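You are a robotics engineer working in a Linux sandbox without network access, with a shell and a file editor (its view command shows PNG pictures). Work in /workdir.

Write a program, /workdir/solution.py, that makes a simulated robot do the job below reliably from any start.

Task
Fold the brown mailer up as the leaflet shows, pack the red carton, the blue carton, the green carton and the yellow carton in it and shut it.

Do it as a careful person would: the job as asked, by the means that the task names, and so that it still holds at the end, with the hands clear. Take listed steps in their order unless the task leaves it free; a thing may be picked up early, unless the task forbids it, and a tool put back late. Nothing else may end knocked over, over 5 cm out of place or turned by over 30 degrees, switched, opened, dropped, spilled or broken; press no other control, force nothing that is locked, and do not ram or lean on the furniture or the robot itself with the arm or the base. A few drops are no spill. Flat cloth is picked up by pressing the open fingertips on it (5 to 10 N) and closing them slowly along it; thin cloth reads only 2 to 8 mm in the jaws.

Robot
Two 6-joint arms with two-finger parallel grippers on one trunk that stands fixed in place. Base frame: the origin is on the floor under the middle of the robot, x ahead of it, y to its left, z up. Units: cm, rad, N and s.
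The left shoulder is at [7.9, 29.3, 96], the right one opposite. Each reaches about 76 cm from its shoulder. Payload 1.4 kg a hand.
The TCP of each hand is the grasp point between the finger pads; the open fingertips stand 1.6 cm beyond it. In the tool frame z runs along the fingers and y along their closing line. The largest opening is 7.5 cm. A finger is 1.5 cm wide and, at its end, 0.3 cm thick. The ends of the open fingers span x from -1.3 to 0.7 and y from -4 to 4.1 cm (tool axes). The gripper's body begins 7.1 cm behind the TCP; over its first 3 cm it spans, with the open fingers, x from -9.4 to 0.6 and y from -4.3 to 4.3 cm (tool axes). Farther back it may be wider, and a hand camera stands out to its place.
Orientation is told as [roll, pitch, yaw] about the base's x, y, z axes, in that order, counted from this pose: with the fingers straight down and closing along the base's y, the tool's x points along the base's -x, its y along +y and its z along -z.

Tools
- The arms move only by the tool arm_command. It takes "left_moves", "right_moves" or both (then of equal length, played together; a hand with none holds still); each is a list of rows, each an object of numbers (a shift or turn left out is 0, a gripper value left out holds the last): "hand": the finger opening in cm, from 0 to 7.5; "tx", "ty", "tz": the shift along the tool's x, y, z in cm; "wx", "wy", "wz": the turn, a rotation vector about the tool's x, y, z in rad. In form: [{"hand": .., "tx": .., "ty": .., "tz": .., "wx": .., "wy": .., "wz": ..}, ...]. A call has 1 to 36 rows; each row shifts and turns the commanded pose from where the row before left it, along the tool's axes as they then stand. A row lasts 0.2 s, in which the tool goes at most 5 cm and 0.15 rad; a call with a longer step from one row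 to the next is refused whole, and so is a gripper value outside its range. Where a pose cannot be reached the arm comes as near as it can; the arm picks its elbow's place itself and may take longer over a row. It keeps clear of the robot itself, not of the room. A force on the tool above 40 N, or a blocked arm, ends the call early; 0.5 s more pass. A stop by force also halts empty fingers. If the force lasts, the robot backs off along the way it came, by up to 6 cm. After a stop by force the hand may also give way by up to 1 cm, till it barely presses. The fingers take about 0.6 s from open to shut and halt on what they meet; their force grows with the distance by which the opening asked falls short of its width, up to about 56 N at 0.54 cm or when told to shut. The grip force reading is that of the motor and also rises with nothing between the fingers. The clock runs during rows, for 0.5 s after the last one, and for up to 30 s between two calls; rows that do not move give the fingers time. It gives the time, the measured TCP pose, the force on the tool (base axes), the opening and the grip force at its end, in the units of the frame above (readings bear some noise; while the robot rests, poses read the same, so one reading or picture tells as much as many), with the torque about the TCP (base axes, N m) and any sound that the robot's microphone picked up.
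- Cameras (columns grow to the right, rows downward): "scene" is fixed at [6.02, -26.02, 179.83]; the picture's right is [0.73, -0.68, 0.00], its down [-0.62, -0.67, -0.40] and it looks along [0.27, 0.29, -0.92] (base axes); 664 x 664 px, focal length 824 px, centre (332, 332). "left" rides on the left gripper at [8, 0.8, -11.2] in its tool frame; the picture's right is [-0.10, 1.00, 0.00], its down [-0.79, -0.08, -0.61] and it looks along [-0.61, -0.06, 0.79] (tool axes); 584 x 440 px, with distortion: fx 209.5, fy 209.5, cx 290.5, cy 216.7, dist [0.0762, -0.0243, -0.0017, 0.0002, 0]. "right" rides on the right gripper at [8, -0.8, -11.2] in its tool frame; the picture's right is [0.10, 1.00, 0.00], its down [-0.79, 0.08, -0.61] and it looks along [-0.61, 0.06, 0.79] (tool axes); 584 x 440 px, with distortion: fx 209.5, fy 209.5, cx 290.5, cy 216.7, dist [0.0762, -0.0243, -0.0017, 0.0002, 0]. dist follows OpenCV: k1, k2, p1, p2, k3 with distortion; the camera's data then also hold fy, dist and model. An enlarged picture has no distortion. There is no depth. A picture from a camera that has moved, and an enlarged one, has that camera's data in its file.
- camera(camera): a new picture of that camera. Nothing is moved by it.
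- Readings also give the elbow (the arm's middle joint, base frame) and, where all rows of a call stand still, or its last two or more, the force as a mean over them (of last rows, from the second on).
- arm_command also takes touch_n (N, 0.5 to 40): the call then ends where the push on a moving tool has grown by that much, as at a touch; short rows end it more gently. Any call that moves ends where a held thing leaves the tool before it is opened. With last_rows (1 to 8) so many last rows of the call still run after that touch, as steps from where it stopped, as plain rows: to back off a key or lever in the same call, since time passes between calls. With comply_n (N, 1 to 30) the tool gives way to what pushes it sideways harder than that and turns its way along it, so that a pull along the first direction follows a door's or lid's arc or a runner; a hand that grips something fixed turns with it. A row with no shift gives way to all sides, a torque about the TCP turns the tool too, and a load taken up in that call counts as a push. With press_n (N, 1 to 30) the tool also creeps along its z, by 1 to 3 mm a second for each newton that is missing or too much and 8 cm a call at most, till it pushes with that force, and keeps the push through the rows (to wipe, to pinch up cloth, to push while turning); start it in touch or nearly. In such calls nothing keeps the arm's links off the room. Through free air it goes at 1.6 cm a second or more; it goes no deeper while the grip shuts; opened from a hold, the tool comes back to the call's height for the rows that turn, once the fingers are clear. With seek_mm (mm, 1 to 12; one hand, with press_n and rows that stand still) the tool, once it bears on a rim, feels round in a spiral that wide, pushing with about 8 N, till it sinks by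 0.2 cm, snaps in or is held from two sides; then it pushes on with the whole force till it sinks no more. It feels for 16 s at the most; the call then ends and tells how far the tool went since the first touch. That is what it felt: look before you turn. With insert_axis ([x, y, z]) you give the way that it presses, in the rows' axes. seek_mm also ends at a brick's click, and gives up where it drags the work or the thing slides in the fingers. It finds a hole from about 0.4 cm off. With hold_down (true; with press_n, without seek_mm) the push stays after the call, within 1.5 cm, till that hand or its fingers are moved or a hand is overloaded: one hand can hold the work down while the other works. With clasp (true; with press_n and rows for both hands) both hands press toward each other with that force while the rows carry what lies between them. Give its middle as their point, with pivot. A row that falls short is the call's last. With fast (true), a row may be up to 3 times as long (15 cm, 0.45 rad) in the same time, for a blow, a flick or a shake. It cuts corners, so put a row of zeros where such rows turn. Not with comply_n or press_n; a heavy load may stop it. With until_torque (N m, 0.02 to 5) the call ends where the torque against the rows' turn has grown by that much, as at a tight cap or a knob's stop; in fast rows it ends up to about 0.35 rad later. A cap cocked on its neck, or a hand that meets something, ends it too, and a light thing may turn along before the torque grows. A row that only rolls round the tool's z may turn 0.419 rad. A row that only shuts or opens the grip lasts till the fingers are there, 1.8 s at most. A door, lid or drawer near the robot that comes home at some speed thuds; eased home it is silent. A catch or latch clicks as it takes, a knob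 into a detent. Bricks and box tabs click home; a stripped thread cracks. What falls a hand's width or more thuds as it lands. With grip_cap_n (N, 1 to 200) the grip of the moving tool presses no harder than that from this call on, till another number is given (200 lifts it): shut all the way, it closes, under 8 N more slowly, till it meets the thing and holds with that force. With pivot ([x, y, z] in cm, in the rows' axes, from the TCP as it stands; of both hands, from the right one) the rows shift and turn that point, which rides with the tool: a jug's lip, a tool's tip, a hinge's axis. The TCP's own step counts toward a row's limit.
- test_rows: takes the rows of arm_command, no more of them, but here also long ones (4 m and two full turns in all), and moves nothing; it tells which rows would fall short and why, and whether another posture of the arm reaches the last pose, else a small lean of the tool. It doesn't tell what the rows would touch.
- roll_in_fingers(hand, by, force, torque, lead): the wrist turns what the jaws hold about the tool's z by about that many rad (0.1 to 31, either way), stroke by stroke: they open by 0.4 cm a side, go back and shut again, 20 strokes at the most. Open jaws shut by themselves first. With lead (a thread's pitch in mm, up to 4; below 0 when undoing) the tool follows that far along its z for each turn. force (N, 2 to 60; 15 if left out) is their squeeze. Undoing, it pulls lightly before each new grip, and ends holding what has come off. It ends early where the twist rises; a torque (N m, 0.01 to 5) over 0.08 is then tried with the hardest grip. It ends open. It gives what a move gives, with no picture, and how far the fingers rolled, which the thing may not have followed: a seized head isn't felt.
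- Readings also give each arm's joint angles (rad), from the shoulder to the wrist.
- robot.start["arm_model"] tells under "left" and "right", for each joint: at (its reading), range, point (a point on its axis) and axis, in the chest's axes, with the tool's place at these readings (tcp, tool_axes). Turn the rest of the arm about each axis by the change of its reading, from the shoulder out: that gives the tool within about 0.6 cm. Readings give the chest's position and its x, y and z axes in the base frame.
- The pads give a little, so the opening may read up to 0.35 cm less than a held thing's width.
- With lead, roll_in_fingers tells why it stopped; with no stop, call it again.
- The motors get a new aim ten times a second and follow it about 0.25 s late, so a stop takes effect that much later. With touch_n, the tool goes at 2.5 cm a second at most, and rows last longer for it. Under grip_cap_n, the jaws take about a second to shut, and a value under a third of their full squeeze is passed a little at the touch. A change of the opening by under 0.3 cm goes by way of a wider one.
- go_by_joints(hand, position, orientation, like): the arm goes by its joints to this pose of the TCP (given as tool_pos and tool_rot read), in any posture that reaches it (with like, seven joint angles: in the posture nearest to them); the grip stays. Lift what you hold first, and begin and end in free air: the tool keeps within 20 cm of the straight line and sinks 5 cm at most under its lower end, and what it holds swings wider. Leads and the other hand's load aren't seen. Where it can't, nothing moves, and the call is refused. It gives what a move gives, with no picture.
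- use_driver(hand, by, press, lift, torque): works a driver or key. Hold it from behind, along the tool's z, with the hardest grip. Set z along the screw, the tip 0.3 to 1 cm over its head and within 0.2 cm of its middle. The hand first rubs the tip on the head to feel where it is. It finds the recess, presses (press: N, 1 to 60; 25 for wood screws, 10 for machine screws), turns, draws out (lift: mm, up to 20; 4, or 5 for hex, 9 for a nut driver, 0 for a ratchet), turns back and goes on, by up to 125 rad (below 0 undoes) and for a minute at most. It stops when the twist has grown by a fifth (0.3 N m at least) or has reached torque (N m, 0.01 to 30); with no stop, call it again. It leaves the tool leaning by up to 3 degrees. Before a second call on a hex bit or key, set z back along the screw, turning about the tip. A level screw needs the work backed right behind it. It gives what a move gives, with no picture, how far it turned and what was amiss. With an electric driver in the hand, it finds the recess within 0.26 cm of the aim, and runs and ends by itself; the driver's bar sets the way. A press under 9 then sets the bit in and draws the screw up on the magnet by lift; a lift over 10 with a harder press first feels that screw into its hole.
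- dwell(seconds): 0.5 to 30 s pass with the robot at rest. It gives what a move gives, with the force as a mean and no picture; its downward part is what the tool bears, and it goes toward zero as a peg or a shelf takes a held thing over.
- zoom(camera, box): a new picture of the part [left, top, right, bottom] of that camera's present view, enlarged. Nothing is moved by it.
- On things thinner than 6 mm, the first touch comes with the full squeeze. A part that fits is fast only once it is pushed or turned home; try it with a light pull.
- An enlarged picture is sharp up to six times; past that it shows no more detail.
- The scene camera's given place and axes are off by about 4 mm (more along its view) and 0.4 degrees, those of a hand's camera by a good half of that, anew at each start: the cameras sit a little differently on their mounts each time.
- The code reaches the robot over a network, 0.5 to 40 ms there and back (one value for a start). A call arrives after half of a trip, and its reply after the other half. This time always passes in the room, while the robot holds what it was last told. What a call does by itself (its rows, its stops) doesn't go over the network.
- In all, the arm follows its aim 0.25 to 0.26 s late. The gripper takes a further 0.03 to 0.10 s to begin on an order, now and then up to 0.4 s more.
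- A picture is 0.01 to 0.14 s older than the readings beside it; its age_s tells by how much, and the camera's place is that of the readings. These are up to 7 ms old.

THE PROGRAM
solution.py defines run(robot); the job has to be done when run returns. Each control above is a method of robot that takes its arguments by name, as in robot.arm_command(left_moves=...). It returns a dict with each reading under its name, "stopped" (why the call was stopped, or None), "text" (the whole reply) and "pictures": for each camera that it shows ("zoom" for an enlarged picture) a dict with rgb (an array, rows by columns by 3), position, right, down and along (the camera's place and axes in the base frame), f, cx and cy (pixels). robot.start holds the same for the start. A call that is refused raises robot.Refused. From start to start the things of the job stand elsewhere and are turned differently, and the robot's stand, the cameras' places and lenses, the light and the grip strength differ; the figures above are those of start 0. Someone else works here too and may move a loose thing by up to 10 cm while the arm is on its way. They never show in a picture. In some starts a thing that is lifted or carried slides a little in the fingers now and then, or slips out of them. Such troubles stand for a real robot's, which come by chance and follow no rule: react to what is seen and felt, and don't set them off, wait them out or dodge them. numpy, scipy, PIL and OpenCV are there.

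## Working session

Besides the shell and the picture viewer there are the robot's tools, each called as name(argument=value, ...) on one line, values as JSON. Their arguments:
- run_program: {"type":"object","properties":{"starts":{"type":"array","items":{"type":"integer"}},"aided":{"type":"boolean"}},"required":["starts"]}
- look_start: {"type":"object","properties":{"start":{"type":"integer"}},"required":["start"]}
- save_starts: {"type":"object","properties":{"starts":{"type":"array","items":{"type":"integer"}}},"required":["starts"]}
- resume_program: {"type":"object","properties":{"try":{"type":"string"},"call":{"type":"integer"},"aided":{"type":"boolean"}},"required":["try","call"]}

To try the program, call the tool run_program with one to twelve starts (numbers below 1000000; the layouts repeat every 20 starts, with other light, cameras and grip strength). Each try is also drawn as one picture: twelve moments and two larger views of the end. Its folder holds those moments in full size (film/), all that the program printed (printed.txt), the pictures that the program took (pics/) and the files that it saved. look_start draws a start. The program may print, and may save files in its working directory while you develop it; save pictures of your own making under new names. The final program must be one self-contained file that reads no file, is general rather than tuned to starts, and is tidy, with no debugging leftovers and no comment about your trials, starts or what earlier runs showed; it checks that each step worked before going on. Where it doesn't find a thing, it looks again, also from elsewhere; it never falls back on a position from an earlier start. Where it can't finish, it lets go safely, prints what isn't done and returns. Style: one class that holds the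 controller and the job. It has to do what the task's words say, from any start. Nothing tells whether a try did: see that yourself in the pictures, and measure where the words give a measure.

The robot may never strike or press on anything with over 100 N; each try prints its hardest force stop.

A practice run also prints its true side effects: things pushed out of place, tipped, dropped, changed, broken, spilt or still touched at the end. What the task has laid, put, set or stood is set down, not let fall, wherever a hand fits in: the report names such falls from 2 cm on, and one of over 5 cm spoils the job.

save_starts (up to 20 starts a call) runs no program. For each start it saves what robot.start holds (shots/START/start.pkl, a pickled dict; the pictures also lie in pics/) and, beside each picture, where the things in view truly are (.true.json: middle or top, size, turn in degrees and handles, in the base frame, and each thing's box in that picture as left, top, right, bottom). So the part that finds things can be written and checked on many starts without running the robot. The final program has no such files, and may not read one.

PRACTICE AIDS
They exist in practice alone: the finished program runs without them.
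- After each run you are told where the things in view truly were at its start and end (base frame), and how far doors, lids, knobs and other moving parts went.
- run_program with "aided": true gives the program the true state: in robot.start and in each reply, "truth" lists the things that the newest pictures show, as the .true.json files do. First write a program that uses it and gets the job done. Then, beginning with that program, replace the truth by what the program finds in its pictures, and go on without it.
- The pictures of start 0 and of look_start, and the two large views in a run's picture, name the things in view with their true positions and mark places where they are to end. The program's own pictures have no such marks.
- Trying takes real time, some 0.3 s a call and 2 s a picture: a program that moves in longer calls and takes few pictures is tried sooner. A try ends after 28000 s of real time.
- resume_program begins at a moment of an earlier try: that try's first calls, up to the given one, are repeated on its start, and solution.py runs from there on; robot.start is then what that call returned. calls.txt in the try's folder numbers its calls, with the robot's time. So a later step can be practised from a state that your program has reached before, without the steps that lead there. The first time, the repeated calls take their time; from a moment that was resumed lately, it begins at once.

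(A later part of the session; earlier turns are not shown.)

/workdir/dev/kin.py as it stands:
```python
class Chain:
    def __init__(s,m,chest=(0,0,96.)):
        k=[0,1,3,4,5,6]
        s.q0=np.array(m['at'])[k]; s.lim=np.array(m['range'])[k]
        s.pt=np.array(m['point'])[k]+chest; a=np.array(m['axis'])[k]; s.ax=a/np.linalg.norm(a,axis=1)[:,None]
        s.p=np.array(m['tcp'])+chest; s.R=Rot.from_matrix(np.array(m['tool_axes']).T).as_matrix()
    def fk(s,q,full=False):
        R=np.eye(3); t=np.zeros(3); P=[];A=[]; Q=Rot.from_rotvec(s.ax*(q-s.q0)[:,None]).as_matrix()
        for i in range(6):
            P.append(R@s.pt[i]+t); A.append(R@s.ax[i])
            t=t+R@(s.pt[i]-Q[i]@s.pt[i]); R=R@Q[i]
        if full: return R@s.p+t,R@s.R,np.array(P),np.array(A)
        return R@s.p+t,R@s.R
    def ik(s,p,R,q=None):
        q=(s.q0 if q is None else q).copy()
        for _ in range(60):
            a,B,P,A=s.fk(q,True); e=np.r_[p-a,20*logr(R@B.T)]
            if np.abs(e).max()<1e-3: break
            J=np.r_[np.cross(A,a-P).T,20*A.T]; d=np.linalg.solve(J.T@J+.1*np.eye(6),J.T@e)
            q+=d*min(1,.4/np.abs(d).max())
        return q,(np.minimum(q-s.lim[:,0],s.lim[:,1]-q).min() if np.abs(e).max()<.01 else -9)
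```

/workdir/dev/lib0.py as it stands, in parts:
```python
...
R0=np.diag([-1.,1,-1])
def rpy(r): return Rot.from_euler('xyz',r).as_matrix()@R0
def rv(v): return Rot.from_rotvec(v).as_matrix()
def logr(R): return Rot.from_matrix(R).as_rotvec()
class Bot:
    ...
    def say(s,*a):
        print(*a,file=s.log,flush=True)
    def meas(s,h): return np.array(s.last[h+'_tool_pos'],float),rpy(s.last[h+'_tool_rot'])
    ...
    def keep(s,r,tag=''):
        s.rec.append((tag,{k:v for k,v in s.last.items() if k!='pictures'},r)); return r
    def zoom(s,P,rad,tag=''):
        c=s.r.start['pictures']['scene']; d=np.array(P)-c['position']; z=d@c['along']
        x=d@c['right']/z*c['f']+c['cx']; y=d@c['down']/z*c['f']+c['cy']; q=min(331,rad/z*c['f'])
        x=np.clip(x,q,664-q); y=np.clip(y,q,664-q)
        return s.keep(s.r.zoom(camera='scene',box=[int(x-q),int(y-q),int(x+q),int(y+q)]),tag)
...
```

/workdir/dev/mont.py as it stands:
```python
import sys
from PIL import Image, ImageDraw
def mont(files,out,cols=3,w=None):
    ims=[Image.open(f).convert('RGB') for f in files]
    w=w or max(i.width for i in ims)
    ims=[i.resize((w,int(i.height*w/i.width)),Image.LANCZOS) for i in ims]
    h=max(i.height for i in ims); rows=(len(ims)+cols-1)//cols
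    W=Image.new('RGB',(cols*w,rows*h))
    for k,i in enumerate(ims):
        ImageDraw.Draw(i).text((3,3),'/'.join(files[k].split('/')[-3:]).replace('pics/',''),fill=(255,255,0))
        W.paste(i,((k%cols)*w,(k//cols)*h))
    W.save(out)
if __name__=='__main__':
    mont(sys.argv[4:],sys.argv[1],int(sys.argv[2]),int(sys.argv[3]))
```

View /workdir/dev/m.png

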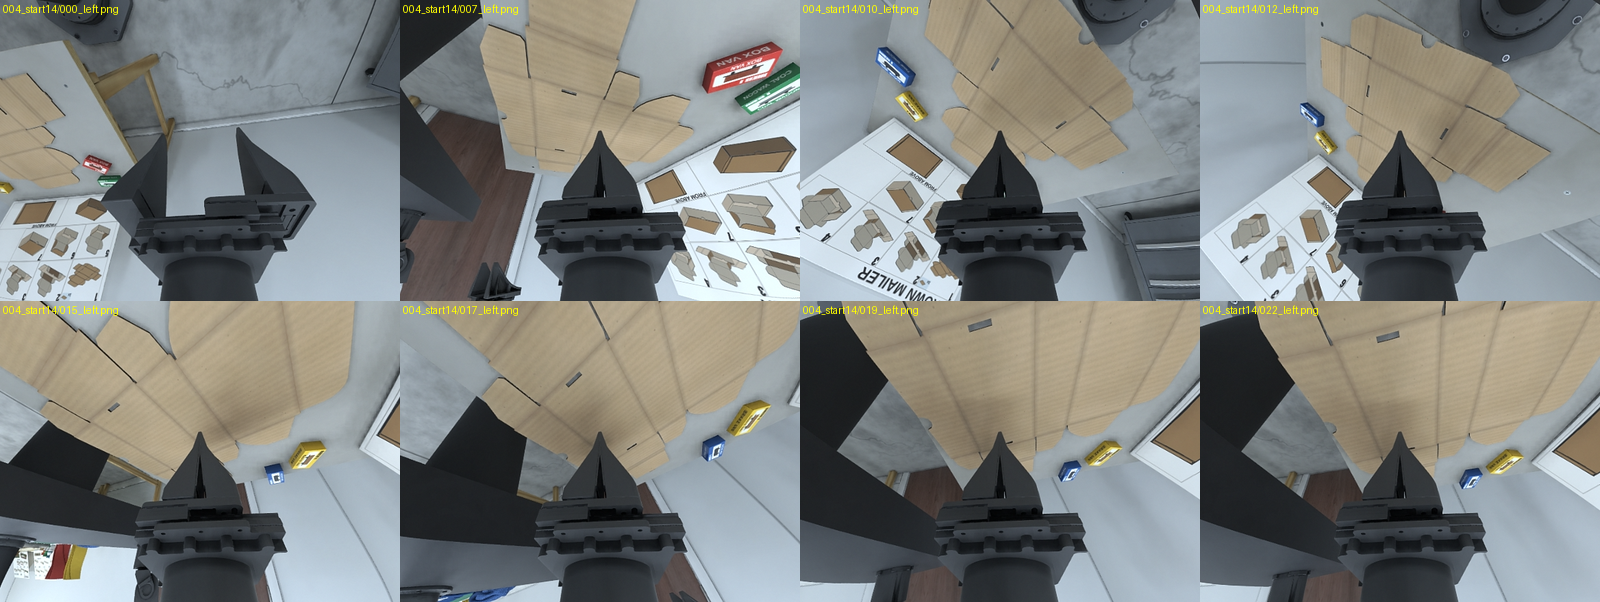

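```bash
cd /workdir; cat > dev/vis0.py <<'E'
from scipy.optimize import least_squares
from scipy.ndimage import map_coordinates
TABLE=74.; CARD=.27
HALF=[(-9.55,0),(-9.68,.53),(-10.08,.93),(-10.62,1.08),(-10.62,8.53),(-10.43,8.53),(-10.27,10.75),(-8.83,13.22),(-5.8,13.22),(-5.42,12.85),(-5.42,8.53),(-5.15,8.53),(-5.15,8.83),(-5.28,9.4),
 (-5.28,14.38),(-4.87,14.38),(-4.56,20.31),(-1,20.31),(-.8,20.6),(.8,20.6),(1,20.31),(4.56,20.31),(4.87,14.38),(5.28,14.38),(5.28,9.4),(5.15,8.83),(5.15,8.53),(5.42,8.53),(5.42,12.85),(5.8,13.22),(8.83,13.22),(10.27,10.75),(10.43,8.53),(10.62,8.53),
 (10.62,7.75),(10.87,7.75),(11.0,8.4),(11.35,9.2),(11.85,9.9),(12.8,10.8),(13.85,11.55),(15.0,12.3),(18.25,12.3),(19.85,7.75),(20.55,7.75),(20.55,7.25),(23.15,7.25),(24.0,7.08),(24.72,6.6),(25.2,5.88),(25.37,5.03),(25.37,0)]
HALF=np.array(HALF); OUT=np.r_[HALF,(HALF*[1,-1])[-2:0:-1]]
SLOT=np.array([(-1.08,7.94),(1.08,7.94),(1.08,8.41),(-1.08,8.41)])
def samples(step=.4):
    P=[];N=[];I=[]
    for k,poly in enumerate((OUT,SLOT,(SLOT*[1,-1])[::-1])):
        for i,(a,b) in enumerate(zip(poly,np.roll(poly,-1,0))):
            L=np.linalg.norm(b-a)
            if L<.45: continue
            n=max(1,int((L-.3)/step)); d=(b-a)/L
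            for t in (np.arange(n)+.5)/n:
                p=a+d*(.15+t*(L-.3)); nn=np.array([-d[1],d[0]])
                if k==0 and cv2.pointPolygonTest(OUT.astype('f4'),tuple(p+nn*.7),False)>0: continue
                P.append(p);N.append(nn);I.append(i+1000*k)
    return np.c_[P,np.zeros(len(P))],np.c_[N,np.zeros(len(P))],np.array(I)
SP,SN,SI=samples()
def campose(pic): return np.array(pic['position'],float),Rot.from_matrix(np.array([pic['right'],pic['down'],pic['along']]).T).as_matrix()
def proj(pic,pose,P):
    X=(P-pose[0])@pose[1]; z=np.maximum(X[...,2],.5); x=X[...,0]/z; y=X[...,1]/z
    if pic.get('dist') is not None:
        k1,k2,p1,p2,k3=pic['dist']; r=np.minimum(x*x+y*y,3.3); g=1+k1*r+k2*r*r+k3*r**3
        x,y=x*g+2*p1*x*y+p2*(r+2*x*x),y*g+p1*(r+2*y*y)+2*p2*x*y
    return np.stack([x*pic['f']+pic['cx']-.5,y*pic.get('fy',pic['f'])+pic['cy']-.5],-1)
def brown(pic):
    a=pic['rgb'].astype('f4'); return (a[...,0]-a[...,2])
def measure(pic,B,pose,P,N,rad):
    u=proj(pic,pose,P); T=np.cross([0,0,1],N); t=proj(pic,pose,P+.05*T)-u; n=np.c_[t[:,1],-t[:,0]]; n/=np.linalg.norm(n,axis=1)[:,None]+1e-9
    n*=np.sign(((proj(pic,pose,P+.05*N)-u)*n).sum(1))[:,None]
    s=np.arange(-rad-4,rad+4.01,.5); X=u[:,None]+n[:,None]*s[None,:,None]
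    v=map_coordinates(B,[X[...,1],X[...,0]],order=1,cval=np.nan)
    k=np.array([1,1,1,1,1,.5,0,-.5,-1,-1,-1,-1,-1])/5.5*np.exp(-.5*(np.arange(-6,7)/4)**2)
    g=np.nan_to_num(np.lib.stride_tricks.sliding_window_view(v,13,1)@k); ss=s[6:-6]
    j=np.clip((g*np.exp(-.5*(ss/rad)**2)).argmax(1),1,len(ss)-2); i=np.arange(len(P))
    for _ in range(3): j=np.clip(j+(g[i,j+1]>g[i,j]).astype(int)-(g[i,j-1]>g[i,j]),1,len(ss)-2)
    a,b,c=g[i,j-1],g[i,j],g[i,j+1]; off=ss[j]+.5*np.clip(.5*(a-c)/(a-2*b+c-1e-9),-1,1)
    ok=(b>12)&(np.abs(off)<rad)
    return u+n*off[:,None],n,ok
def fitcam(pic,pose,P,N,rads=(30,20,12,8,5,3,3)):
    B=brown(pic)
    for rad in rads:
        m,n,ok=measure(pic,B,pose,P,N,rad)
        f=lambda x:(pose[0]+x[:3],rv(x[3:])@pose[1])
        res=lambda x:np.r_[((proj(pic,f(x),P[ok])-m[ok])*n[ok]).sum(1)]
        x=np.zeros(6)
        for it in range(4):
            r=res(x); J=np.array([(res(x+e*1e-4)-r)/1e-4 for e in np.eye(6)]).T; w=1/(1+(r/(rad/6))**2)
            H=J.T@(J*w[:,None]); D=np.diag([1,1,1,0,0,0])*rad**2*.1
            x-=np.linalg.solve(H+D,J.T@(w*r)+D@x)
        pose=f(x)
    return pose,r,np.linalg.inv(H),m[ok]
E
cat dev/lib0.py dev/kin.py dev/vis0.py - > dev/a1.py <<'E'
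np.set_printoptions(suppress=True,linewidth=200,precision=2)
for st in (14,9):
    rec=pickle.load(open(f'runs/004_start{st}/rec.pkl','rb')); S=rec[0][2]
    T={t['name']:t for t in S['truth']}; a=np.array(T['brown mailer left inner wall']['handles'][0]); b=np.array(T['brown mailer right inner wall']['handles'][0])
    c=(a+b+T['brown mailer']['centre'])/3; c[2]=TABLE+CARD; yaw=np.arctan2(-(a-b)[0],(a-b)[1]); Rm=rv([0,0,yaw])
    P=SP@Rm.T+c; N=SN@Rm.T; D=[]
    for tag,L,r in rec[1:]:
        pic=list(r['pictures'].values())[0]; p0=campose(pic)
        pose,res,C,m=fitcam(pic,p0,P,N); dR=pose[1]@p0[1].T
        if tag=='scene': print(tag,pose[0]-p0[0],np.degrees(logr(dR)),np.median(abs(res))); continue
        tip=np.array(L[tag+'_tool_pos'])+rpy(L[tag+'_tool_rot'])@[0,0,1.6]; e=pose[0]+dR@(tip-p0[0])-tip
        D.append((tag,L,p0,pose,C,np.median(abs(res)),(abs(res)<.7).sum()))
        if st==14 and tag=='left': print(tag,(abs(res)<.7).sum(),'%.2f'%np.median(abs(res)),'cam',pose[0]-p0[0],'rot',np.degrees(logr(dR)),'tip',e,np.array(L[tag+'_joint angles'])[[0,1,3,4,5,6]])
    pickle.dump((S['arm_model'],D),open(f'dev/cal{st}.pkl','wb'))
E
python3 dev/a1.py
```

```text
scene [ 0.23  0.7  -0.51] [-0.16  0.51  0.16] 0.1520329424936253
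left 249 0.08 cam [0.06 0.42 0.21] rot [ 1.79 -0.95 -1.82] tip [-0.11  0.57 -0.04] [ 0.51  0.31  1.98  0.59  1.36 -0.46]
left 237 0.09 cam [-0.58 -0.   -0.39] rot [ 1.56 -1.21 -2.84] tip [-0.16 -0.07 -0.13] [0.74 0.33 1.77 0.76 1.55 1.64]
left 255 0.14 cam [-0.52  0.09 -0.29] rot [ 1.49 -1.58 -1.99] tip [-0.29  0.12 -0.14] [0.49 0.2  2.24 0.35 1.15 1.14]
left 173 0.14 cam [0.33 0.17 0.19] rot [ 1.08 -1.1  -1.91] tip [ 0.2   0.53 -0.09] [ 0.6   0.81  1.3   0.99  1.3  -1.31]
left 170 0.10 cam [0.36 0.1  0.27] rot [ 1.96 -1.02 -2.82] tip [ 0.07  0.6  -0.11] [ 0.84  0.34  2.08  0.45  1.49 -1.09]
left 154 0.09 cam [0.51 0.39 0.16] rot [ 1.6  -1.39 -2.7 ] tip [ 0.28  0.63 -0.11] [ 0.9   0.5   1.83  0.55  1.54 -0.62]
left 151 0.10 cam [0.42 0.4  0.12] rot [ 1.82 -1.13 -2.42] tip [ 0.21  0.71 -0.18] [ 0.89  0.51  1.83  0.58  1.54 -0.6 ]
left 152 0.09 cam [0.27 0.29 0.17] rot [ 1.72 -1.24 -2.59] tip [ 0.04  0.55 -0.11] [ 0.9   0.5   1.83  0.56  1.55 -0.58]
left 154 0.08 cam [0.41 0.44 0.15] rot [ 1.69 -1.29 -2.33] tip [ 0.23  0.71 -0.13] [ 0.9   0.5   1.83  0.56  1.55 -0.6 ]
left 150 0.09 cam [0.3  0.25 0.13] rot [ 1.82 -1.09 -2.63] tip [ 0.04  0.55 -0.17] [ 0.9   0.51  1.83  0.58  1.55 -0.58]
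left 179 0.13 cam [ 0.38 -0.3   0.13] rot [ 1.99 -0.84 -2.16] tip [ 0.38  0.28 -0.09] [ 1.04  0.68  1.24  1.08  1.77 -1.25]
left 207 0.25 cam [ 0.6  -0.    0.31] rot [ 1.02 -2.06 -2.22] tip [ 0.53  0.47 -0.16] [ 0.49  0.68  1.52  1.11  1.13 -1.68]
left 169 0.09 cam [ 0.26 -0.07  0.22] rot [ 2.14 -1.22 -2.57] tip [ 0.04  0.5  -0.23] [ 0.85  0.19  2.15  0.36  1.45 -1.43]
left 172 0.11 cam [0.27 0.02 0.34] rot [ 2.24 -1.39 -2.65] tip [ 0.12  0.52 -0.06] [ 1.    0.27  2.13  0.33  1.7  -1.18]
left 229 0.10 cam [-0.06  0.36 -0.02] rot [ 1.32 -0.73 -2.81] tip [-0.12  0.29 -0.03] [0.68 0.59 1.43 1.07 1.59 0.21]
left 219 0.11 cam [-0.61  0.3  -0.27] rot [ 1.81 -0.62 -3.18] tip [-0.51  0.04 -0.16] [0.6  0.22 1.86 0.75 1.57 0.94]
left 217 0.11 cam [-0.41  0.28 -0.26] rot [ 1.64 -0.74 -2.37] tip [-0.28  0.13 -0.12] [0.59 0.22 1.86 0.74 1.57 0.96]
left 217 0.11 cam [-0.57  0.19 -0.23] rot [ 1.61 -0.82 -2.56] tip [-0.42 -0.01 -0.07] [0.6  0.21 1.87 0.73 1.57 0.98]
left 216 0.11 cam [-0.42  0.32 -0.24] rot [ 1.64 -0.81 -2.34] tip [-0.28  0.17 -0.09] [0.59 0.21 1.87 0.73 1.57 0.96]
left 216 0.10 cam [-0.53  0.16 -0.3 ] rot [ 1.69 -0.77 -2.51] tip [-0.39 -0.01 -0.15] [0.59 0.21 1.86 0.73 1.57 0.98]
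left 218 0.10 cam [-0.05  0.19 -0.19] rot [ 0.81 -0.86 -2.18] tip [-0.03  0.12 -0.16] [0.84 0.84 1.04 1.26 1.58 0.3 ]
left 203 0.16 cam [ 0.27 -0.22  0.27] rot [ 1.9  -0.98 -2.4 ] tip [0.25 0.39 0.01] [ 0.92  0.4   1.86  0.77  1.65 -1.33]
left 246 0.14 cam [-0.26  0.23 -0.09] rot [ 1.29 -0.35 -2.88] tip [-0.18  0.04 -0.04] [0.8  0.64 1.42 1.11 1.75 0.68]
left 222 0.11 cam [-0.52  0.03 -0.47] rot [ 1.81 -0.07 -2.65] tip [-0.15 -0.11 -0.21] [0.86 0.5  1.57 1.04 1.93 1.69]
left 183 0.10 cam [0.26 0.03 0.26] rot [ 1.58 -1.59 -2.09] tip [ 0.21  0.46 -0.11] [ 0.8   0.36  1.86  0.7   1.41 -1.19]
left 252 0.13 cam [ 0.18 -0.6   0.09] rot [ 2.08 -0.33 -2.45] tip [ 0.13 -0.09 -0.02] [ 1.2   0.58  1.39  1.13  2.06 -1.11]
left 272 0.14 cam [ 0.26 -0.48  0.12] rot [ 2.57 -0.56 -2.09] tip [0.31 0.15 0.01] [ 1.2   0.59  1.39  1.15  2.09 -1.11]
left 276 0.14 cam [ 0.09 -0.51  0.22] rot [ 2.44 -0.58 -2.28] tip [0.13 0.08 0.12] [ 1.2   0.58  1.39  1.16  2.09 -1.09]
left 274 0.12 cam [ 0.29 -0.37  0.19] rot [ 2.42 -0.62 -2.02] tip [0.36 0.22 0.09] [ 1.2   0.58  1.4   1.14  2.09 -1.1 ]
left 276 0.14 cam [ 0.1  -0.57  0.15] rot [ 2.65 -0.48 -2.36] tip [0.13 0.08 0.05] [ 1.2   0.59  1.4   1.16  2.09 -1.1 ]
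left 172 0.14 cam [-0.    0.28  0.2 ] rot [ 2.15 -0.   -2.46] tip [-0.17  0.31  0.05] [0.72 0.84 1.09 1.08 1.84 0.05]
left 180 0.10 cam [ 0.21  0.28 -0.14] rot [ 1.35 -1.56 -2.3 ] tip [ 0.03  0.47 -0.37] [ 0.64  0.68  1.35  1.06  1.15 -0.35]
left 167 0.15 cam [ 0.41 -0.04  0.12] rot [ 1.61 -0.51 -2.49] tip [ 0.3   0.46 -0.06] [ 0.99  0.65  1.61  0.92  1.7  -0.94]
left 190 0.12 cam [-0.33  0.16 -0.13] rot [ 0.87 -0.79 -2.71] tip [-0.25  0.06 -0.08] [0.31 0.77 1.1  1.28 1.25 0.64]
scene [ 1.07  1.18 -0.06] [-0.6   0.47 -0.02] 0.150236971070429Traceback (most recent call last):
  File "/workdir/dev/a1.py", line 125, in <module>
    pose,res,C,m=fitcam(pic,p0,P,N); dR=pose[1]@p0[1].T
                 ~~~~~~^^^^^^^^^^^^
  File "/workdir/dev/a1.py", line 114, in fitcam
    x-=np.linalg.solve(H+D,J.T@(w*r)+D@x)
       ~~~~~~~~~~~~~~~^^^^^^^^^^^^^^^^^^^
    r = gufunc(a, b, signature=signature)
    raise LinAlgError("Singular matrix")
numpy.linalg.LinAlgError: Singular matrix
```

```bash
cd /workdir; sed -i 's/D=np.diag(\[1,1,1,0,0,0\])/D=np.diag([1,1,1,1,1,1])/' dev/vis0.py dev/a1.py; python3 dev/a1.py >/dev/null; cat dev/lib0.py dev/kin.py dev/vis0.py - > dev/a2.py <<'E'
np.set_printoptions(suppress=True,linewidth=200,precision=2)
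def grav(ch,q):
    p,R,P,A=ch.fk(q,True)
    ms=[(1,1.47,(P[1]+P[2])/2),(2,.98,(P[2]+P[3])/2),(3,.47,P[4]),(4,.4,P[5]),(5,.7,p+R@[-4.4,0,-9])]
    return np.array([sum(m*9.81*np.cross((c-P[j])/100,[0,0,-1])@A[j] for k,m,c in ms if k>=j) for j in range(6)])
for st in (14,9):
    am,D=pickle.load(open(f'dev/cal{st}.pkl','rb'))
    for h in ('left','right'):
        ch=Chain(am[h]); E=[]
        for tag,L,p0,pose,C,med,n in D:
            if tag!=h or med>.22 or n<120: continue
            p=np.array(L[h+'_tool_pos']); R=rpy(L[h+'_tool_rot']); q=ch.ik(p,R,np.array(L[h+'_joint angles'])[[0,1,3,4,5,6]])[0]
            _,_,P,A=ch.fk(q,True); tau=np.cross(A,p-P)/100@L[h+'_contact_force']+A@L[h+'_ft_torque']
            E.append((q,R.T@(p0[0]-p),R.T@p0[1],pose,tau,grav(ch,q),np.array(L[h+'_joint angles'])[[0,1,3,4,5,6]]-q))
        print(st,h,len(E),'ik-read',np.abs([e[6] for e in E]).max(0)*1000,'tau',np.abs([e[4] for e in E]).mean(0), 'g',np.mean([e[5] for e in E],0))
        def res(x,use):
            x=x*use; out=[]
            for q,cp,cR,pose,tau,g,_ in E:
                dq=x[:6]+x[12:18]*g+x[18:24]*np.tanh(tau/np.array([.5,.5,.5,.05,.05,.05]))+x[24:30]*np.tanh(g/.05)+x[36:42]*(q-ch.q0)
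                p,R=ch.fk(q+np.radians(dq)); Rb=rv(np.radians(x[33:36])); p=Rb@(p-[35,0,74])+[35,0,74]+x[30:33]; R=Rb@R
                Rt=pose[1]@(rv(np.radians(x[9:12]))@cR).T; pt=pose[0]-Rt@(cp+x[6:9])
                out.append(np.r_[pt+Rt[:,2]*1.6-p-R[:,2]*1.6,np.degrees(logr(Rt@R.T))*.3])
            return np.array(out)
        for name,idx in (('off+mount',range(12)),('+xy',[*range(12),30,31,35]),('+sag',[*range(18),30,31,35]),('+lash',[*range(24),30,31,35]),('+glash',[*range(30),30,31,35]),('+base',range(36)),('+scale',range(42))):
            use=np.zeros(42); use[list(idx)]=1
            o=least_squares(lambda x:np.r_[res(x,use).ravel(),x*np.r_[[.01]*6,[.05]*36]],np.zeros(42),loss='soft_l1',f_scale=.1,max_nfev=8)
            print('  ',name,(10*res(o.x,use).std(0)))
            if name in('+xy','+glash','+scale'): print('     ',*o.x.reshape(-1,6)[:{'+xy':2,'+glash':6,'+scale':7}[name]])
E
time python3 dev/a2.py
```

```text
14 left 33 ik-read [1.15 2.71 2.66 2.25 2.08 2.21] tau [0.34 0.34 1.23 0.93 0.11 0.14] g [ 0.    9.1   5.24  0.48 -0.03 -0.  ]
   off+mount [1.2  0.8  1.25 0.54 0.61 1.06]
   +xy [1.02 0.76 1.2  0.57 0.63 1.06]
      [-0.07  0.27  0.8  -0.7   1.19 -3.12] [ 0.24 -0.24 -0.43  0.13  0.2  -0.07]
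   +sag [1.02 0.79 1.18 0.55 0.53 1.06]
   +lash [1.   0.79 1.18 0.48 0.48 1.06]
   +glash [1.01 0.77 1.17 0.48 0.5  1.06]
      [ 0.   -0.05  0.47 -0.27  1.27 -1.56] [ 0.23  0.1  -0.27  0.18  0.19  1.42] [ 0.    0.04 -0.09  0.47  0.3   0.  ] [ 0.03 -0.01 -0.05 -0.    0.04 -0.  ] [ 0.   -0.04  0.44 -0.25  0.01  0.  ] [-0.05 -0.23 -0.    0.    0.    0.14]
   +base [0.84 0.69 0.37 0.46 0.43 0.9 ]
   +scale [0.87 0.71 0.38 0.44 0.47 0.88]
      [ 0.01 -0.05 -0.01 -0.1   0.53 -1.24] [ 0.24  0.11 -0.19  0.11  0.13  1.2 ] [0.   0.04 0.05 0.27 0.04 0.  ] [ 0.04 -0.03 -0.05 -0.02  0.04  0.05] [-0.   -0.05 -0.01 -0.09  0.05  0.  ] [ 0.28 -0.    0.07  0.51 -0.75 -0.15] [ 0.01  0.07  0.09 -0.15 -0.06 -0.07]
14 right 34 ik-read [1.78 4.46 8.91 5.31 1.72 1.78] tau [0.56 0.29 0.97 0.77 0.14 0.14] g [ 0.    9.53  4.84  0.22 -0.24  0.  ]
   off+mount [1.36 0.63 0.88 0.7  0.77 0.79]
   +xy [1.36 0.63 0.88 0.7  0.77 0.79]
      [ 0.49  0.72  0.21 -1.17  2.14  2.1 ] [-0.2  -0.01 -0.    0.15  0.28  0.22]
   +sag [1.38 1.47 1.47 1.82 1.7  1.16]
   +lash [1.28 1.44 1.29 1.66 1.46 1.03]
   +glash [1.31 1.36 1.61 1.95 1.35 1.15]
      [-0.19  0.01 -0.05 -0.3   0.56  0.46] [-0.28  0.06  0.1   0.22  0.2   0.45] [-0.    0.06 -0.11  0.16 -0.09  0.  ] [ 0.07 -0.06 -0.11 -0.07 -0.07 -0.07] [-0.    0.01 -0.05  0.25 -0.27  0.  ] [-0.17  0.04  0.    0.    0.   -0.3 ]
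   +base [1.19 1.32 1.64 2.04 1.5  1.23]
   +scale [1.3  1.11 1.41 2.02 1.05 1.12]
      [-0.13 -0.01 -0.06 -0.23  0.67  0.47] [-0.21  0.06 -0.    0.25  0.28  0.46] [-0.    0.06 -0.14  0.13 -0.12  0.  ] [ 0.07 -0.08 -0.1  -0.03 -0.09 -0.06] [ 0.   -0.01 -0.06  0.2  -0.35  0.  ] [-0.18  0.07 -0.3  -0.11 -0.55 -0.26] [-0.07 -0.02  0.17 -0.08  0.2  -0.2 ]Traceback (most recent call last):
  File "/workdir/dev/a1.py", line 125, in <module>
    pose,res,C,m=fitcam(pic,p0,P,N); dR=pose[1]@p0[1].T
                 ~~~~~~^^^^^^^^^^^^
  File "/workdir/dev/a1.py", line 116, in fitcam
    return pose,r,np.linalg.inv(H),m[ok]
                  ~~~~~~~~~~~~~^^^
    ainv = _umath_linalg.inv(a, signature=signature)
    raise LinAlgError("Singular matrix")
numpy.linalg.LinAlgError: Singular matrix
Traceback (most recent call last):
  File "/workdir/dev/a2.py", line 123, in <module>
    am,D=pickle.load(open(f'dev/cal{st}.pkl','rb'))
                     ~~~~^^^^^^^^^^^^^^^^^^^^^^^^^
FileNotFoundError: [Errno 2] No such file or directory: 'dev/cal9.pkl'

real	0m18.413s
user	0m27.936s
sys	0m0.032s
```

```bash
cd /workdir; export OMP_NUM_THREADS=1; sed -i 's/np.linalg.inv(H)/H/' dev/vis0.py dev/a1.py; python3 - <<'E'
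s=open('dev/a1.py').read()
s=s.replace("pose,res,C,m=fitcam(pic,p0,P,N);","""o=np.array(L[tag+'_tool_pos']) if tag!='scene' else p0[0]
        pose,res,C,m=max([fitcam(pic,(o+rv(w)@(p0[0]-o),rv(w)@p0[1]),P,N) for w in np.r_[np.eye(3),-np.eye(3),np.zeros((1,3))]*.06],key=lambda r:(abs(r[1])<.5).sum());""").replace("st==14 and tag=='left'","st==9 and len(D)%5==0")
open('dev/a1.py','w').write(s)
s=open('dev/a2.py').read()
s=s.replace("o=least_squares(lambda x:np.r_[res(x,use).ravel(),x*np.r_[[.01]*6,[.05]*36]],np.zeros(42),loss='soft_l1',f_scale=.1,max_nfev=8)","o=least_squares(lambda x:np.r_[res(x,use).ravel(),x*np.r_[[.01]*6,[.05]*36]],np.zeros(42),method='lm',max_nfev=200)")
s=s.replace("if tag!=h or med>.22 or n<120: continue","""if tag!=h: continue
            kk+=1
            if med>.22 or n<120: continue""").replace("E=[]\n","E=[]; kk=-1; LG=[l for l in open(f'runs/004_start{st}/log.txt')]\n")
s=s.replace("            E.append(","""            l=[l for l in LG if l.startswith('t %s '%L['t'])][0]; import re; v=[np.array(a.split(),float) for a in re.findall(r'\\[([^\\]]*)\\]',l)[:3]]
            qc=ch.ik(v[0],rv(np.radians(v[2])).T@R,q)[0]; tau=(qc-q)/.002*np.array([.5,.5,.5,.05,.05,.05])
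            E.append(""")
open('dev/a2.py','w').write(s)
E
python3 dev/a1.py; time python3 dev/a2.py
```

```text
scene [ 0.26  0.66 -0.48] [-0.14  0.53  0.16] 0.146370120049166
scene [ 1.07  1.18 -0.06] [-0.6   0.47 -0.02] 0.1502473926450379
left 171 0.13 cam [0.75 0.66 0.08] rot [ 4.02  2.09 -0.99] tip [ 0.17  1.49 -0.51] [ 0.79  0.35  2.05  0.47  1.48 -1.14]
left 146 0.11 cam [0.72 0.76 0.27] rot [ 3.8   1.31 -0.58] tip [ 0.36  1.49 -0.42] [ 0.85  0.53  1.79  0.59  1.53 -0.63]
left 222 0.09 cam [0.68 0.51 0.35] rot [ 2.98  1.48 -0.72] tip [ 0.31  1.07 -0.05] [0.64 0.63 1.36 1.1  1.59 0.17]
left 212 0.11 cam [ 0.36  0.37 -0.27] rot [ 3.03  1.96 -0.43] tip [-0.    0.85 -0.61] [0.55 0.26 1.81 0.74 1.56 0.94]
left 183 0.14 cam [0.66 0.63 0.11] rot [ 3.76  1.49 -0.07] tip [ 0.36  1.35 -0.42] [ 0.75  0.39  1.81  0.72  1.4  -1.24]
left 279 0.13 cam [ 1.02 -0.02  0.04] rot [ 4.52  0.54 -0.55] tip [ 0.86  1.15 -0.14] [ 1.15  0.58  1.4   1.13  2.09 -1.15]
right 264 0.11 cam [ 0.97 -0.3   0.24] rot [-0.94  3.9  -1.95] tip [ 0.2  -0.7  -0.19] [0.36 0.41 1.83 0.73 0.94 1.07]
right 170 0.09 cam [ 0.25 -0.45  0.1 ] rot [-2.93  0.73 -3.4 ] tip [ 0.39 -1.14 -0.18] [ 0.89  1.06  0.98  1.39  1.35 -0.08]
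right 184 0.11 cam [ 0.69 -0.41 -0.33] rot [-1.16  1.57 -2.19] tip [ 0.12 -0.91 -0.39] [0.7  0.56 1.56 1.08 1.72 1.39]
right 190 0.10 cam [ 0.32 -0.38 -0.56] rot [-2.35 -0.59 -2.95] tip [ 0.42 -1.27 -0.46] [1.13 1.07 0.93 1.53 1.77 0.53]
right 197 0.12 cam [ 0.25 -0.85 -0.52] rot [-1.94 -1.18 -3.03] tip [ 0.52 -1.63 -0.38] [1.27 1.03 1.21 1.38 1.98 0.15]
right 217 0.10 cam [ 0.12 -0.53 -0.13] rot [-1.7   1.06 -2.61] tip [ 0.07 -1.12 -0.33] [ 0.82  1.02  0.94  1.3   1.71 -0.17]
right 190 0.12 cam [-0.17 -0.71  0.  ] rot [-1.89  0.78 -3.15] tip [-0.06 -1.01 -0.14] [ 0.68  0.71  1.41  1.27  1.59 -0.84]
14 left 33 ik-read [1.15 2.71 2.66 2.25 2.08 2.21] tau [0.51 1.42 1.55 0.36 0.31 0.52] g [ 0.    9.1   5.24  0.48 -0.03 -0.  ]
   off+mount [1.16 0.8  1.22 0.55 0.61 1.05]
   +xy [1.   0.77 1.16 0.6  0.63 1.05]
      [-0.09  0.27  0.84 -0.74  1.14 -3.29] [ 0.24 -0.28 -0.46  0.1   0.19 -0.23]
   +sag [1.02 0.74 1.06 0.56 0.59 1.05]
   +lash [0.95 0.72 1.06 0.5  0.52 0.87]
   +glash [0.95 0.72 1.06 0.49 0.52 0.87]
      [-0.05 -0.36  1.73 -0.66  1.21 -3.21] [ 0.23 -0.26 -0.28  0.12  0.24 -0.2 ] [ 0.    0.04 -0.2   0.48  0.68  0.  ] [-0.07 -0.03  0.02 -0.04 -0.1  -0.18] [ 0.   -0.01  0.07 -0.02 -0.04  0.04] [ 0.02 -0.31  0.    0.    0.    0.15]
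   +base [0.76 0.66 0.38 0.41 0.38 0.72]
   +scale [0.77 0.67 0.37 0.4  0.37 0.69]
      [-0.34 -0.12  0.92 -0.43  0.52 -2.58] [ 0.27 -0.15 -0.04  0.11  0.11 -0.  ] [ 0.    0.09 -0.08  0.64  0.35  0.  ] [-0.09 -0.06  0.01 -0.06 -0.13 -0.15] [ 0.   -0.    0.04  0.02  0.08  0.04] [ 0.44 -0.24  0.6   0.11 -1.15 -0.1 ] [ 0.19 -0.16  0.11  0.02 -0.03 -0.08]
14 right 34 ik-read [1.78 4.46 8.91 5.31 1.72 1.78] tau [65.82 51.95 85.76  8.13  8.97 18.44] g [ 0.    9.53  4.84  0.22 -0.24  0.  ]
   off+mount [1.33 0.63 0.92 0.72 0.72 0.78]
   +xy [1.34 0.63 0.91 0.71 0.73 0.78]
      [ 0.51  0.66  0.25 -1.22  2.15  1.88] [-0.19  0.03  0.02  0.09  0.27  0.43]
   +sag [1.07 0.79 0.79 0.56 0.65 0.76]
   +lash [0.97 0.81 0.79 0.46 0.59 0.73]
   +glash [0.94 0.79 0.8  0.48 0.58 0.72]
      [ 0.55 -0.11  0.26 -1.04  2.22  2.06] [-0.27 -0.03  0.23  0.04  0.35  0.24] [ 0.    0.05 -0.03  0.58 -0.15  0.  ] [-0.01 -0.07 -0.02 -0.09 -0.03 -0.09] [ 0.   -0.    0.01  0.05  0.2   0.06] [-0.06  0.04  0.    0.    0.   -0.03]
   +base [0.69 0.77 0.46 0.44 0.39 0.59]
   +scale [0.68 0.76 0.46 0.42 0.38 0.55]
      [ 0.3   0.15 -0.62 -1.    1.69  2.2 ] [-0.21 -0.06  0.38  0.07  0.23  0.34] [ 0.    0.02  0.15  0.45 -0.59 -0.01] [-0.04 -0.04  0.01 -0.13 -0.09 -0.13] [ 0.    0.01 -0.02  0.05  0.24 -0.19] [ 0.14 -0.09  0.27 -0.41 -0.68  0.13] [ 0.15  0.31  0.25 -0.15 -0.36 -0.09]
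9 left 34 ik-read [1.91 2.25 5.43 3.22 1.84 2.67] tau [0.61 1.46 1.46 0.38 0.3  0.49] g [ 0.    9.38  5.26  0.47 -0.02 -0.  ]
   off+mount [2.02 2.2  1.82 0.64 1.   0.92]
   +xy [1.07 0.74 1.08 0.51 0.74 0.9 ]
      [-0.6   0.25  1.05  2.24  1.39 -1.11] [ 0.07 -0.14 -0.28  0.17 -0.06 -0.06]
   +sag [0.97 0.77 1.03 0.54 0.61 0.91]
   +lash [0.81 0.76 0.99 0.49 0.52 0.74]
   +glash [0.75 0.75 1.   0.46 0.54 0.74]
      [-0.71  0.1   0.91  2.2   1.46 -1.39] [ 0.07 -0.21 -0.1   0.24 -0.03 -0.27] [ 0.    0.   -0.04  0.41  0.98  0.  ] [-0.14 -0.06 -0.02 -0.07 -0.08 -0.18] [ 0.    0.    0.04  0.22 -0.1   0.06] [ 0.99 -0.52  0.    0.    0.   -0.23]
   +base [0.64 0.72 0.3  0.39 0.42 0.65]
   +scale [0.64 0.7  0.29 0.41 0.41 0.64]
      [-0.84 -0.53  1.44  2.88  0.88 -0.8 ] [ 0.08 -0.09 -0.07  0.2  -0.13  0.06] [ 0.    0.08 -0.19  0.57  0.13 -0.  ] [-0.08 -0.05  0.02 -0.08 -0.11 -0.15] [ 0.   -0.02  0.06  0.08  0.01 -0.  ] [ 1.36 -0.5  -0.08  0.2  -0.84 -0.43] [ 0.08 -0.42 -0.22 -0.36 -0.21 -0.02]
9 right 31 ik-read [1.33 2.18 3.47 3.3  2.27 2.  ] tau [ 58.84  92.65 140.85  13.76   9.21  30.66] g [ 0.   10.86  4.72 -0.13 -0.03  0.  ]
   off+mount [1.44 2.46 1.37 0.97 1.43 1.15]
   +xy [1.14 1.01 1.3  0.79 0.77 1.12]
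      [-0.32  0.04  1.87  0.25 -0.14  2.63] [-0.04  0.2  -0.22  0.15  0.15  0.72]
   +sag [1.19 0.87 0.81 0.61 0.72 1.12]
   +lash [1.11 0.9  0.82 0.57 0.68 1.08]
   +glash [1.1  0.89 0.82 0.57 0.68 1.08]
      [-0.4  -0.22  5.26  0.65 -0.05  2.64] [-0.04  0.13 -0.09  0.16  0.16  0.54] [ 0.    0.03 -0.86  0.95 -0.83  0.02] [ 0.06 -0.07 -0.05 -0.18  0.07 -0.09] [ 0.   -0.01  0.21 -0.01  0.15  0.36] [ 0.78 -0.33  0.    0.    0.    0.57]
   +base [0.9  0.7  0.38 0.37 0.52 0.85]
   +scale [0.89 0.72 0.36 0.35 0.48 0.83]
      [-0.48  1.06  1.47  0.7  -1.01  2.72] [-0.09  0.08 -0.06  0.05  0.12  0.35] [ 0.    0.03 -0.06  0.11  0.34  0.  ] [ 0.04  0.01  0.01 -0.05 -0.06 -0.04] [ 0.    0.04  0.06 -0.01  0.1   0.06] [ 1.3  -0.23  0.88  0.16 -1.65  0.8 ] [-0.05 -0.34 -0.22 -0.81 -0.19 -0.09]
real	0m24.080s
user	0m24.024s
sys	0m0.044s
```

```bash
cd /workdir; export OMP_NUM_THREADS=1; cat > dev/arm0.py <<'E'
def grav(p,R,P,A):
    ms=[(1,1.47,(P[1]+P[2])/2),(2,.98,(P[2]+P[3])/2),(3,.47,P[4]),(4,.4,P[5]),(5,.7,p+R@[-4.4,0,-9])]
    return np.array([sum(m*.0981*((c-P[j])[0]*A[j][1]-(c-P[j])[1]*A[j][0]) for k,m,c in ms if k>=j) for j in range(6)])
C0=np.array([35,0,74.])
def truepose(ch,x,q):
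    dq=x[:6]+x[12:18]*grav(*ch.fk(q,True)); p,R=ch.fk(q+np.radians(dq)); Rb=rv(np.radians(x[21:24]))
    return Rb@(p-C0)+C0+x[18:21],Rb@R
def readpose(ch,x,p,R,q):
    Rb=rv(np.radians(x[21:24])); q,_=ch.ik(Rb.T@(p-C0-x[18:21])+C0,Rb.T@R,q)
    q=q-np.radians(x[:6]+x[12:18]*grav(*ch.fk(q-np.radians(x[:6]),True)))
    return *ch.fk(q),q,(np.minimum(q-ch.lim[:,0],ch.lim[:,1]-q).min() if _>-9 else -9)
E
cat dev/lib0.py dev/kin.py dev/arm0.py - > dev/a3.py <<'E'
am,D=pickle.load(open(f'dev/cal14.pkl','rb')); X={}
for h in ('left','right'):
    ch=Chain(am[h]); E=[]
    for tag,L,p0,pose,C,med,n in D:
        if tag!=h or med>.22 or n<120: continue
        p=np.array(L[h+'_tool_pos']); R=rpy(L[h+'_tool_rot']); q=ch.ik(p,R,np.array(L[h+'_joint angles'])[[0,1,3,4,5,6]])[0]
        E.append((q,R.T@(p0[0]-p),R.T@p0[1],pose))
    def res(x):
        out=[]
        for q,cp,cR,pose in E:
            p,R=truepose(ch,x,q); Rt=pose[1]@(rv(np.radians(x[9:12]))@cR).T; pt=pose[0]-Rt@(cp+x[6:9])
            out.append(np.r_[pt+Rt[:,2]*1.6-p-R[:,2]*1.6,np.degrees(logr(Rt@R.T))*.3])
        return np.array(out)
    o=least_squares(lambda x:np.r_[res(x).ravel(),x*np.r_[[.03]*6,[.3]*6,[.2]*6,[.1]*6]],np.zeros(24),method='lm')
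    X[h]=o.x.round(3).tolist(); print('#',res(o.x).std(0).round(3))
print('CAL=',X)
E
python3 dev/a3.py | tee dev/cal14.py
cat > dev/exp0.py <<'E'
np.set_printoptions(suppress=True,linewidth=200,precision=2)
L_,R_='left','right'
def ori(yaw,lu=0,lv=0):
    "yaw deg; fingers point toward +u by lu deg, toward +v by lv deg"
    return rv(np.radians([lv,-lu,0]))@rv([0,0,np.radians(yaw)])@R0
SH={'front wall':'F','back wall':'B','lid':'Lid','tuck flap':'T'}
for s_ in ('left','right'):
    for a_,b_ in (('front ear','fe'),('back ear','be'),('outer wall','o'),('wall top','t'),('inner wall','i'),('lid wing','w')): SH[s_+' '+a_]=s_[0].upper()+b_
class X(Bot):
    def __init__(s,robot):
        super().__init__(robot); s.ch={h:Chain(AM[h]) for h in (L_,R_)}; s.x={h:np.array(CAL[h]) for h in CAL}
        s.c=np.array([33.47,.27,74.]); s.B=rv([0,0,np.radians(7.05)]); s.q={h:s.qr(h) for h in s.ch}; s.aim={h:s.tip(h) for h in s.ch}
    def qr(s,h): return s.ch[h].ik(*s.meas(h),np.array(s.last[h+'_joint angles'])[[0,1,3,4,5,6]])[0]
    def tip(s,h):
        p,R=truepose(s.ch[h],s.x[h],s.qr(h)); return s.B.T@(p+R[:,2]*1.6-s.c),s.B.T@R
    def path(s,h,way,step):
        out=[]; p0,Ra=s.aim[h]
        for w in way:
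            p=np.array(w[0],float); R=w[1] if len(w)>1 and w[1] is not None else Ra; g=w[2] if len(w)>2 else None; r=logr(R@Ra.T)
            n=int(max(1,np.ceil(np.linalg.norm(p-p0)/step),np.ceil(np.linalg.norm(r)/min(.12,step*.12))))
            for k in range(1,n+1): out.append((p0+(p-p0)*k/n,rv(r*k/n)@Ra,g))
            p0,Ra=p,R
        s.aim[h]=(p0,Ra); rows=[]
        for p,R,g in out:
            R=s.B@R; a,A,s.q[h],mg=readpose(s.ch[h],s.x[h],s.B@p+s.c-R[:,2]*1.6,R,s.q[h])
            if mg<.02: s.say('LIMIT',h,p,s.q[h])
            rr=s.rows(h,a,A,4.9)
            if g is not None: rr[0]['hand']=float(g)
            rows+=rr
        return rows
    def mv(s,h,*way,step=3.,tag='',**kw):
        rows=s.path(h,way,step)
        for k in range(0,len(rows),36): s.last=s.r.arm_command(**{h+'_moves':rows[k:k+36]},**kw)
        s.rep(h,tag)
    def rep(s,h,tag=''):
        L=s.last; s.say(tag,L['t'],h[0],'aim',s.aim[h][0],'at',s.tip(h)[0],'F',(s.B.T@L[h+'_contact_force']).round(1),'w',L[h+'_gripper_width'],L['stopped'] or '',[l for l in L['text'].split('\n') if 'sound' in l or 'short' in l or 'hear' in l] or '',s.tr(L))
    def tr(s,L):
        o=''
        for t in L.get('truth',[]):
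            if t['name']=='brown mailer': o+='box%s %d/%d'%((s.B.T@(t['centre']-s.c)).round(1),t['yaw']+83,t['tilt'])
            if 'now' in t and abs(t['now'])>.4: o+=' %s=%d'%(SH[t['name'][13:]],t['now'])
        return o
    def shot(s,p=(3,0,3),rad=22): s.say('   pic',s.tr(s.zoom(s.B@p+s.c,rad)))
    def hcam(s,h): s.say('   pic',s.tr(s.keep(s.r.camera(camera=h),h)))
E
python3 -c "
import pickle; print('AM=',pickle.load(open('shots/14/start.pkl','rb'))['arm_model'])" >> dev/cal14.py
cat > dev/mk.sh <<'E'
cat dev/lib0.py dev/kin.py dev/arm0.py dev/cal14.py dev/exp0.py - > solution.py
E
sh dev/mk.sh <<'E'
def run(robot):
    b=X(robot)
    b.mv(R_,([0,-12,15],ori(0,0,25),0),([0,-6,2],))
    for z in (.5,0,-.5,-1,-2,-3): b.mv(R_,([0,-6-.3*min(z,0),z],),step=.5,tag='hold')
    O=ori(-90,0,-20)
    b.mv(L_,([-11.8,12,15],O,0),([-11.8,4,2],))
    b.shot()
    for z in (.5,0,-.5): b.mv(L_,([-11.8,4,z],),step=.5,tag='down')
    for u in (-11,-10,-9): b.mv(L_,([u,4,-.4],),step=.5,tag='push')
    b.hcam(L_)
    for a in (10,20,30,45,60,75,90):
        a=np.radians(a); b.mv(L_,([-5.4-3.6*np.cos(a),4,3.6*np.sin(a)],),step=.4,tag='arc')
    b.shot(); b.hcam(L_)
    b.mv(L_,([-9,4,5],),step=1,tag='release'); b.mv(L_,([-12,4,5],),step=1,tag='release')
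    b.last=robot.dwell(seconds=10); b.rep(L_)
    b.shot()
E
```

```text
Traceback (most recent call last):
  File "/workdir/dev/a3.py", line 86, in <module>
    o=least_squares(lambda x:np.r_[res(x).ravel(),x*np.r_[[.03]*6,[.3]*6,[.2]*6,[.1]*6]],np.zeros(24),method='lm')
      ^^^^^^^^^^^^^
NameError: name 'least_squares' is not defined
```

run_program(starts=[14], aided=true)

```text
start 14: the program crashed; ended at 0 s after 0 calls; force stops 0; side effects: none; picture: runs/005_start14/film.png
truly, at the start (base frame, cm): brown mailer middle [33.5, 0.3, 74.1], turned -83.0 degrees; red carton middle [50.5, 20.3, 75.0], turned -134.0 degrees; brown mailer inside top [33.9, 0.3, 74.3], turned -83.0 degrees; blue carton middle [49.8, -21.6, 75.0], turned 89.0 degrees; green carton middle [58.0, 20.4, 75.0], turned 83.0 degrees; yellow carton middle [55.6, -16.1, 75.0], turned -110.0 degrees; brown mailer right inner wall middle [35.6, -17.3, 74.1], turned to -0.0 degrees (shut 90.0, open 0.0); brown mailer left inner wall middle [31.3, 17.8, 74.1], turned to -0.0 degrees (shut 90.0, open 0.0); brown mailer right wall top middle [35.3, -14.3, 74.1], turned to -0.0 degrees (shut 90.0, open 0.0); brown mailer right front ear middle [27.1, -11.3, 74.1], turned to -0.0 degrees (shut 90.0, open 0.0); brown mailer left wall top middle [31.7, 14.8, 74.1], turned to -0.0 degrees (shut 90.0, open 0.0); brown mailer right outer wall middle [34.9, -11.3, 74.1], turned to -0.0 degrees (shut 90.0, open 0.0)
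truly, at the end (base frame, cm): brown mailer middle [33.5, 0.3, 74.1], turned -83.0 degrees; red carton middle [50.5, 20.3, 75.0], turned -134.0 degrees; brown mailer inside top [33.9, 0.3, 74.3], turned -83.0 degrees; blue carton middle [49.8, -21.6, 75.0], turned 89.0 degrees; green carton middle [58.0, 20.4, 75.0], turned 83.0 degrees; yellow carton middle [55.6, -16.1, 75.0], turned -110.0 degrees; brown mailer right inner wall middle [35.6, -17.3, 74.1], turned to -0.0 degrees (shut 90.0, open 0.0); brown mailer left inner wall middle [31.3, 17.8, 74.1], turned to -0.0 degrees (shut 90.0, open 0.0); brown mailer right wall top middle [35.3, -14.3, 74.1], turned to -0.0 degrees (shut 90.0, open 0.0); brown mailer right front ear middle [27.1, -11.3, 74.1], turned to -0.0 degrees (shut 90.0, open 0.0); brown mailer left wall top middle [31.7, 14.8, 74.1], turned to -0.0 degrees (shut 90.0, open 0.0); brown mailer right outer wall middle [34.9, -11.3, 74.1], turned to -0.0 degrees (shut 90.0, open 0.0)
truly, parts that move: brown mailer right inner wall turns from 90 (shut) to 0 (open) degrees: -0 at the start, -0 to -0 on the way, -0 at the end; brown mailer left inner wall turns from 90 (shut) to 0 (open) degrees: -0 at the start, -0 to -0 on the way, -0 at the end; brown mailer right wall top turns from 90 (shut) to 0 (open) degrees: -0 at the start, -0 to -0 on the way, -0 at the end; brown mailer right front ear turns from 90 (shut) to 0 (open) degrees: -0 at the start, -0 to -0 on the way, -0 at the end; brown mailer left wall top turns from 90 (shut) to 0 (open) degrees: -0 at the start, -0 to -0 on the way, -0 at the end; brown mailer right outer wall turns from 90 (shut) to 0 (open) degrees: -0 at the start, -0 to -0 on the way, -0 at the end
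Traceback (most recent call last):
  File "solution.py", line 119, in run
    b=X(robot)
  File "solution.py", line 84, in __init__
    super().__init__(robot); s.ch={h:Chain(AM[h]) for h in (L_,R_)}; s.x={h:np.array(CAL[h]) for h in CAL}
                                                                                                      ^^^
NameError: name 'CAL' is not defined
```

```bash
cd /workdir; cat > dev/l.sh <<'E'
d=$(ls -d runs/* | tail -1); cat $d/log.txt; python3 dev/mont.py dev/m.png ${1:-3} ${2:-500} $(ls $d/pics/*.png | grep -v /000_)
E
sh dev/l.sh
```

```text
Traceback (most recent call last):
  File "/workdir/dev/mont.py", line 14, in <module>
    mont(sys.argv[4:],sys.argv[1],int(sys.argv[2]),int(sys.argv[3]))
    ~~~~^^^^^^^^^^^^^^^^^^^^^^^^^^^^^^^^^^^^^^^^^^^^^^^^^^^^^^^^^^^^
  File "/workdir/dev/mont.py", line 7, in mont
    h=max(i.height for i in ims); rows=(len(ims)+cols-1)//cols
ValueError: max() iterable argument is empty
```

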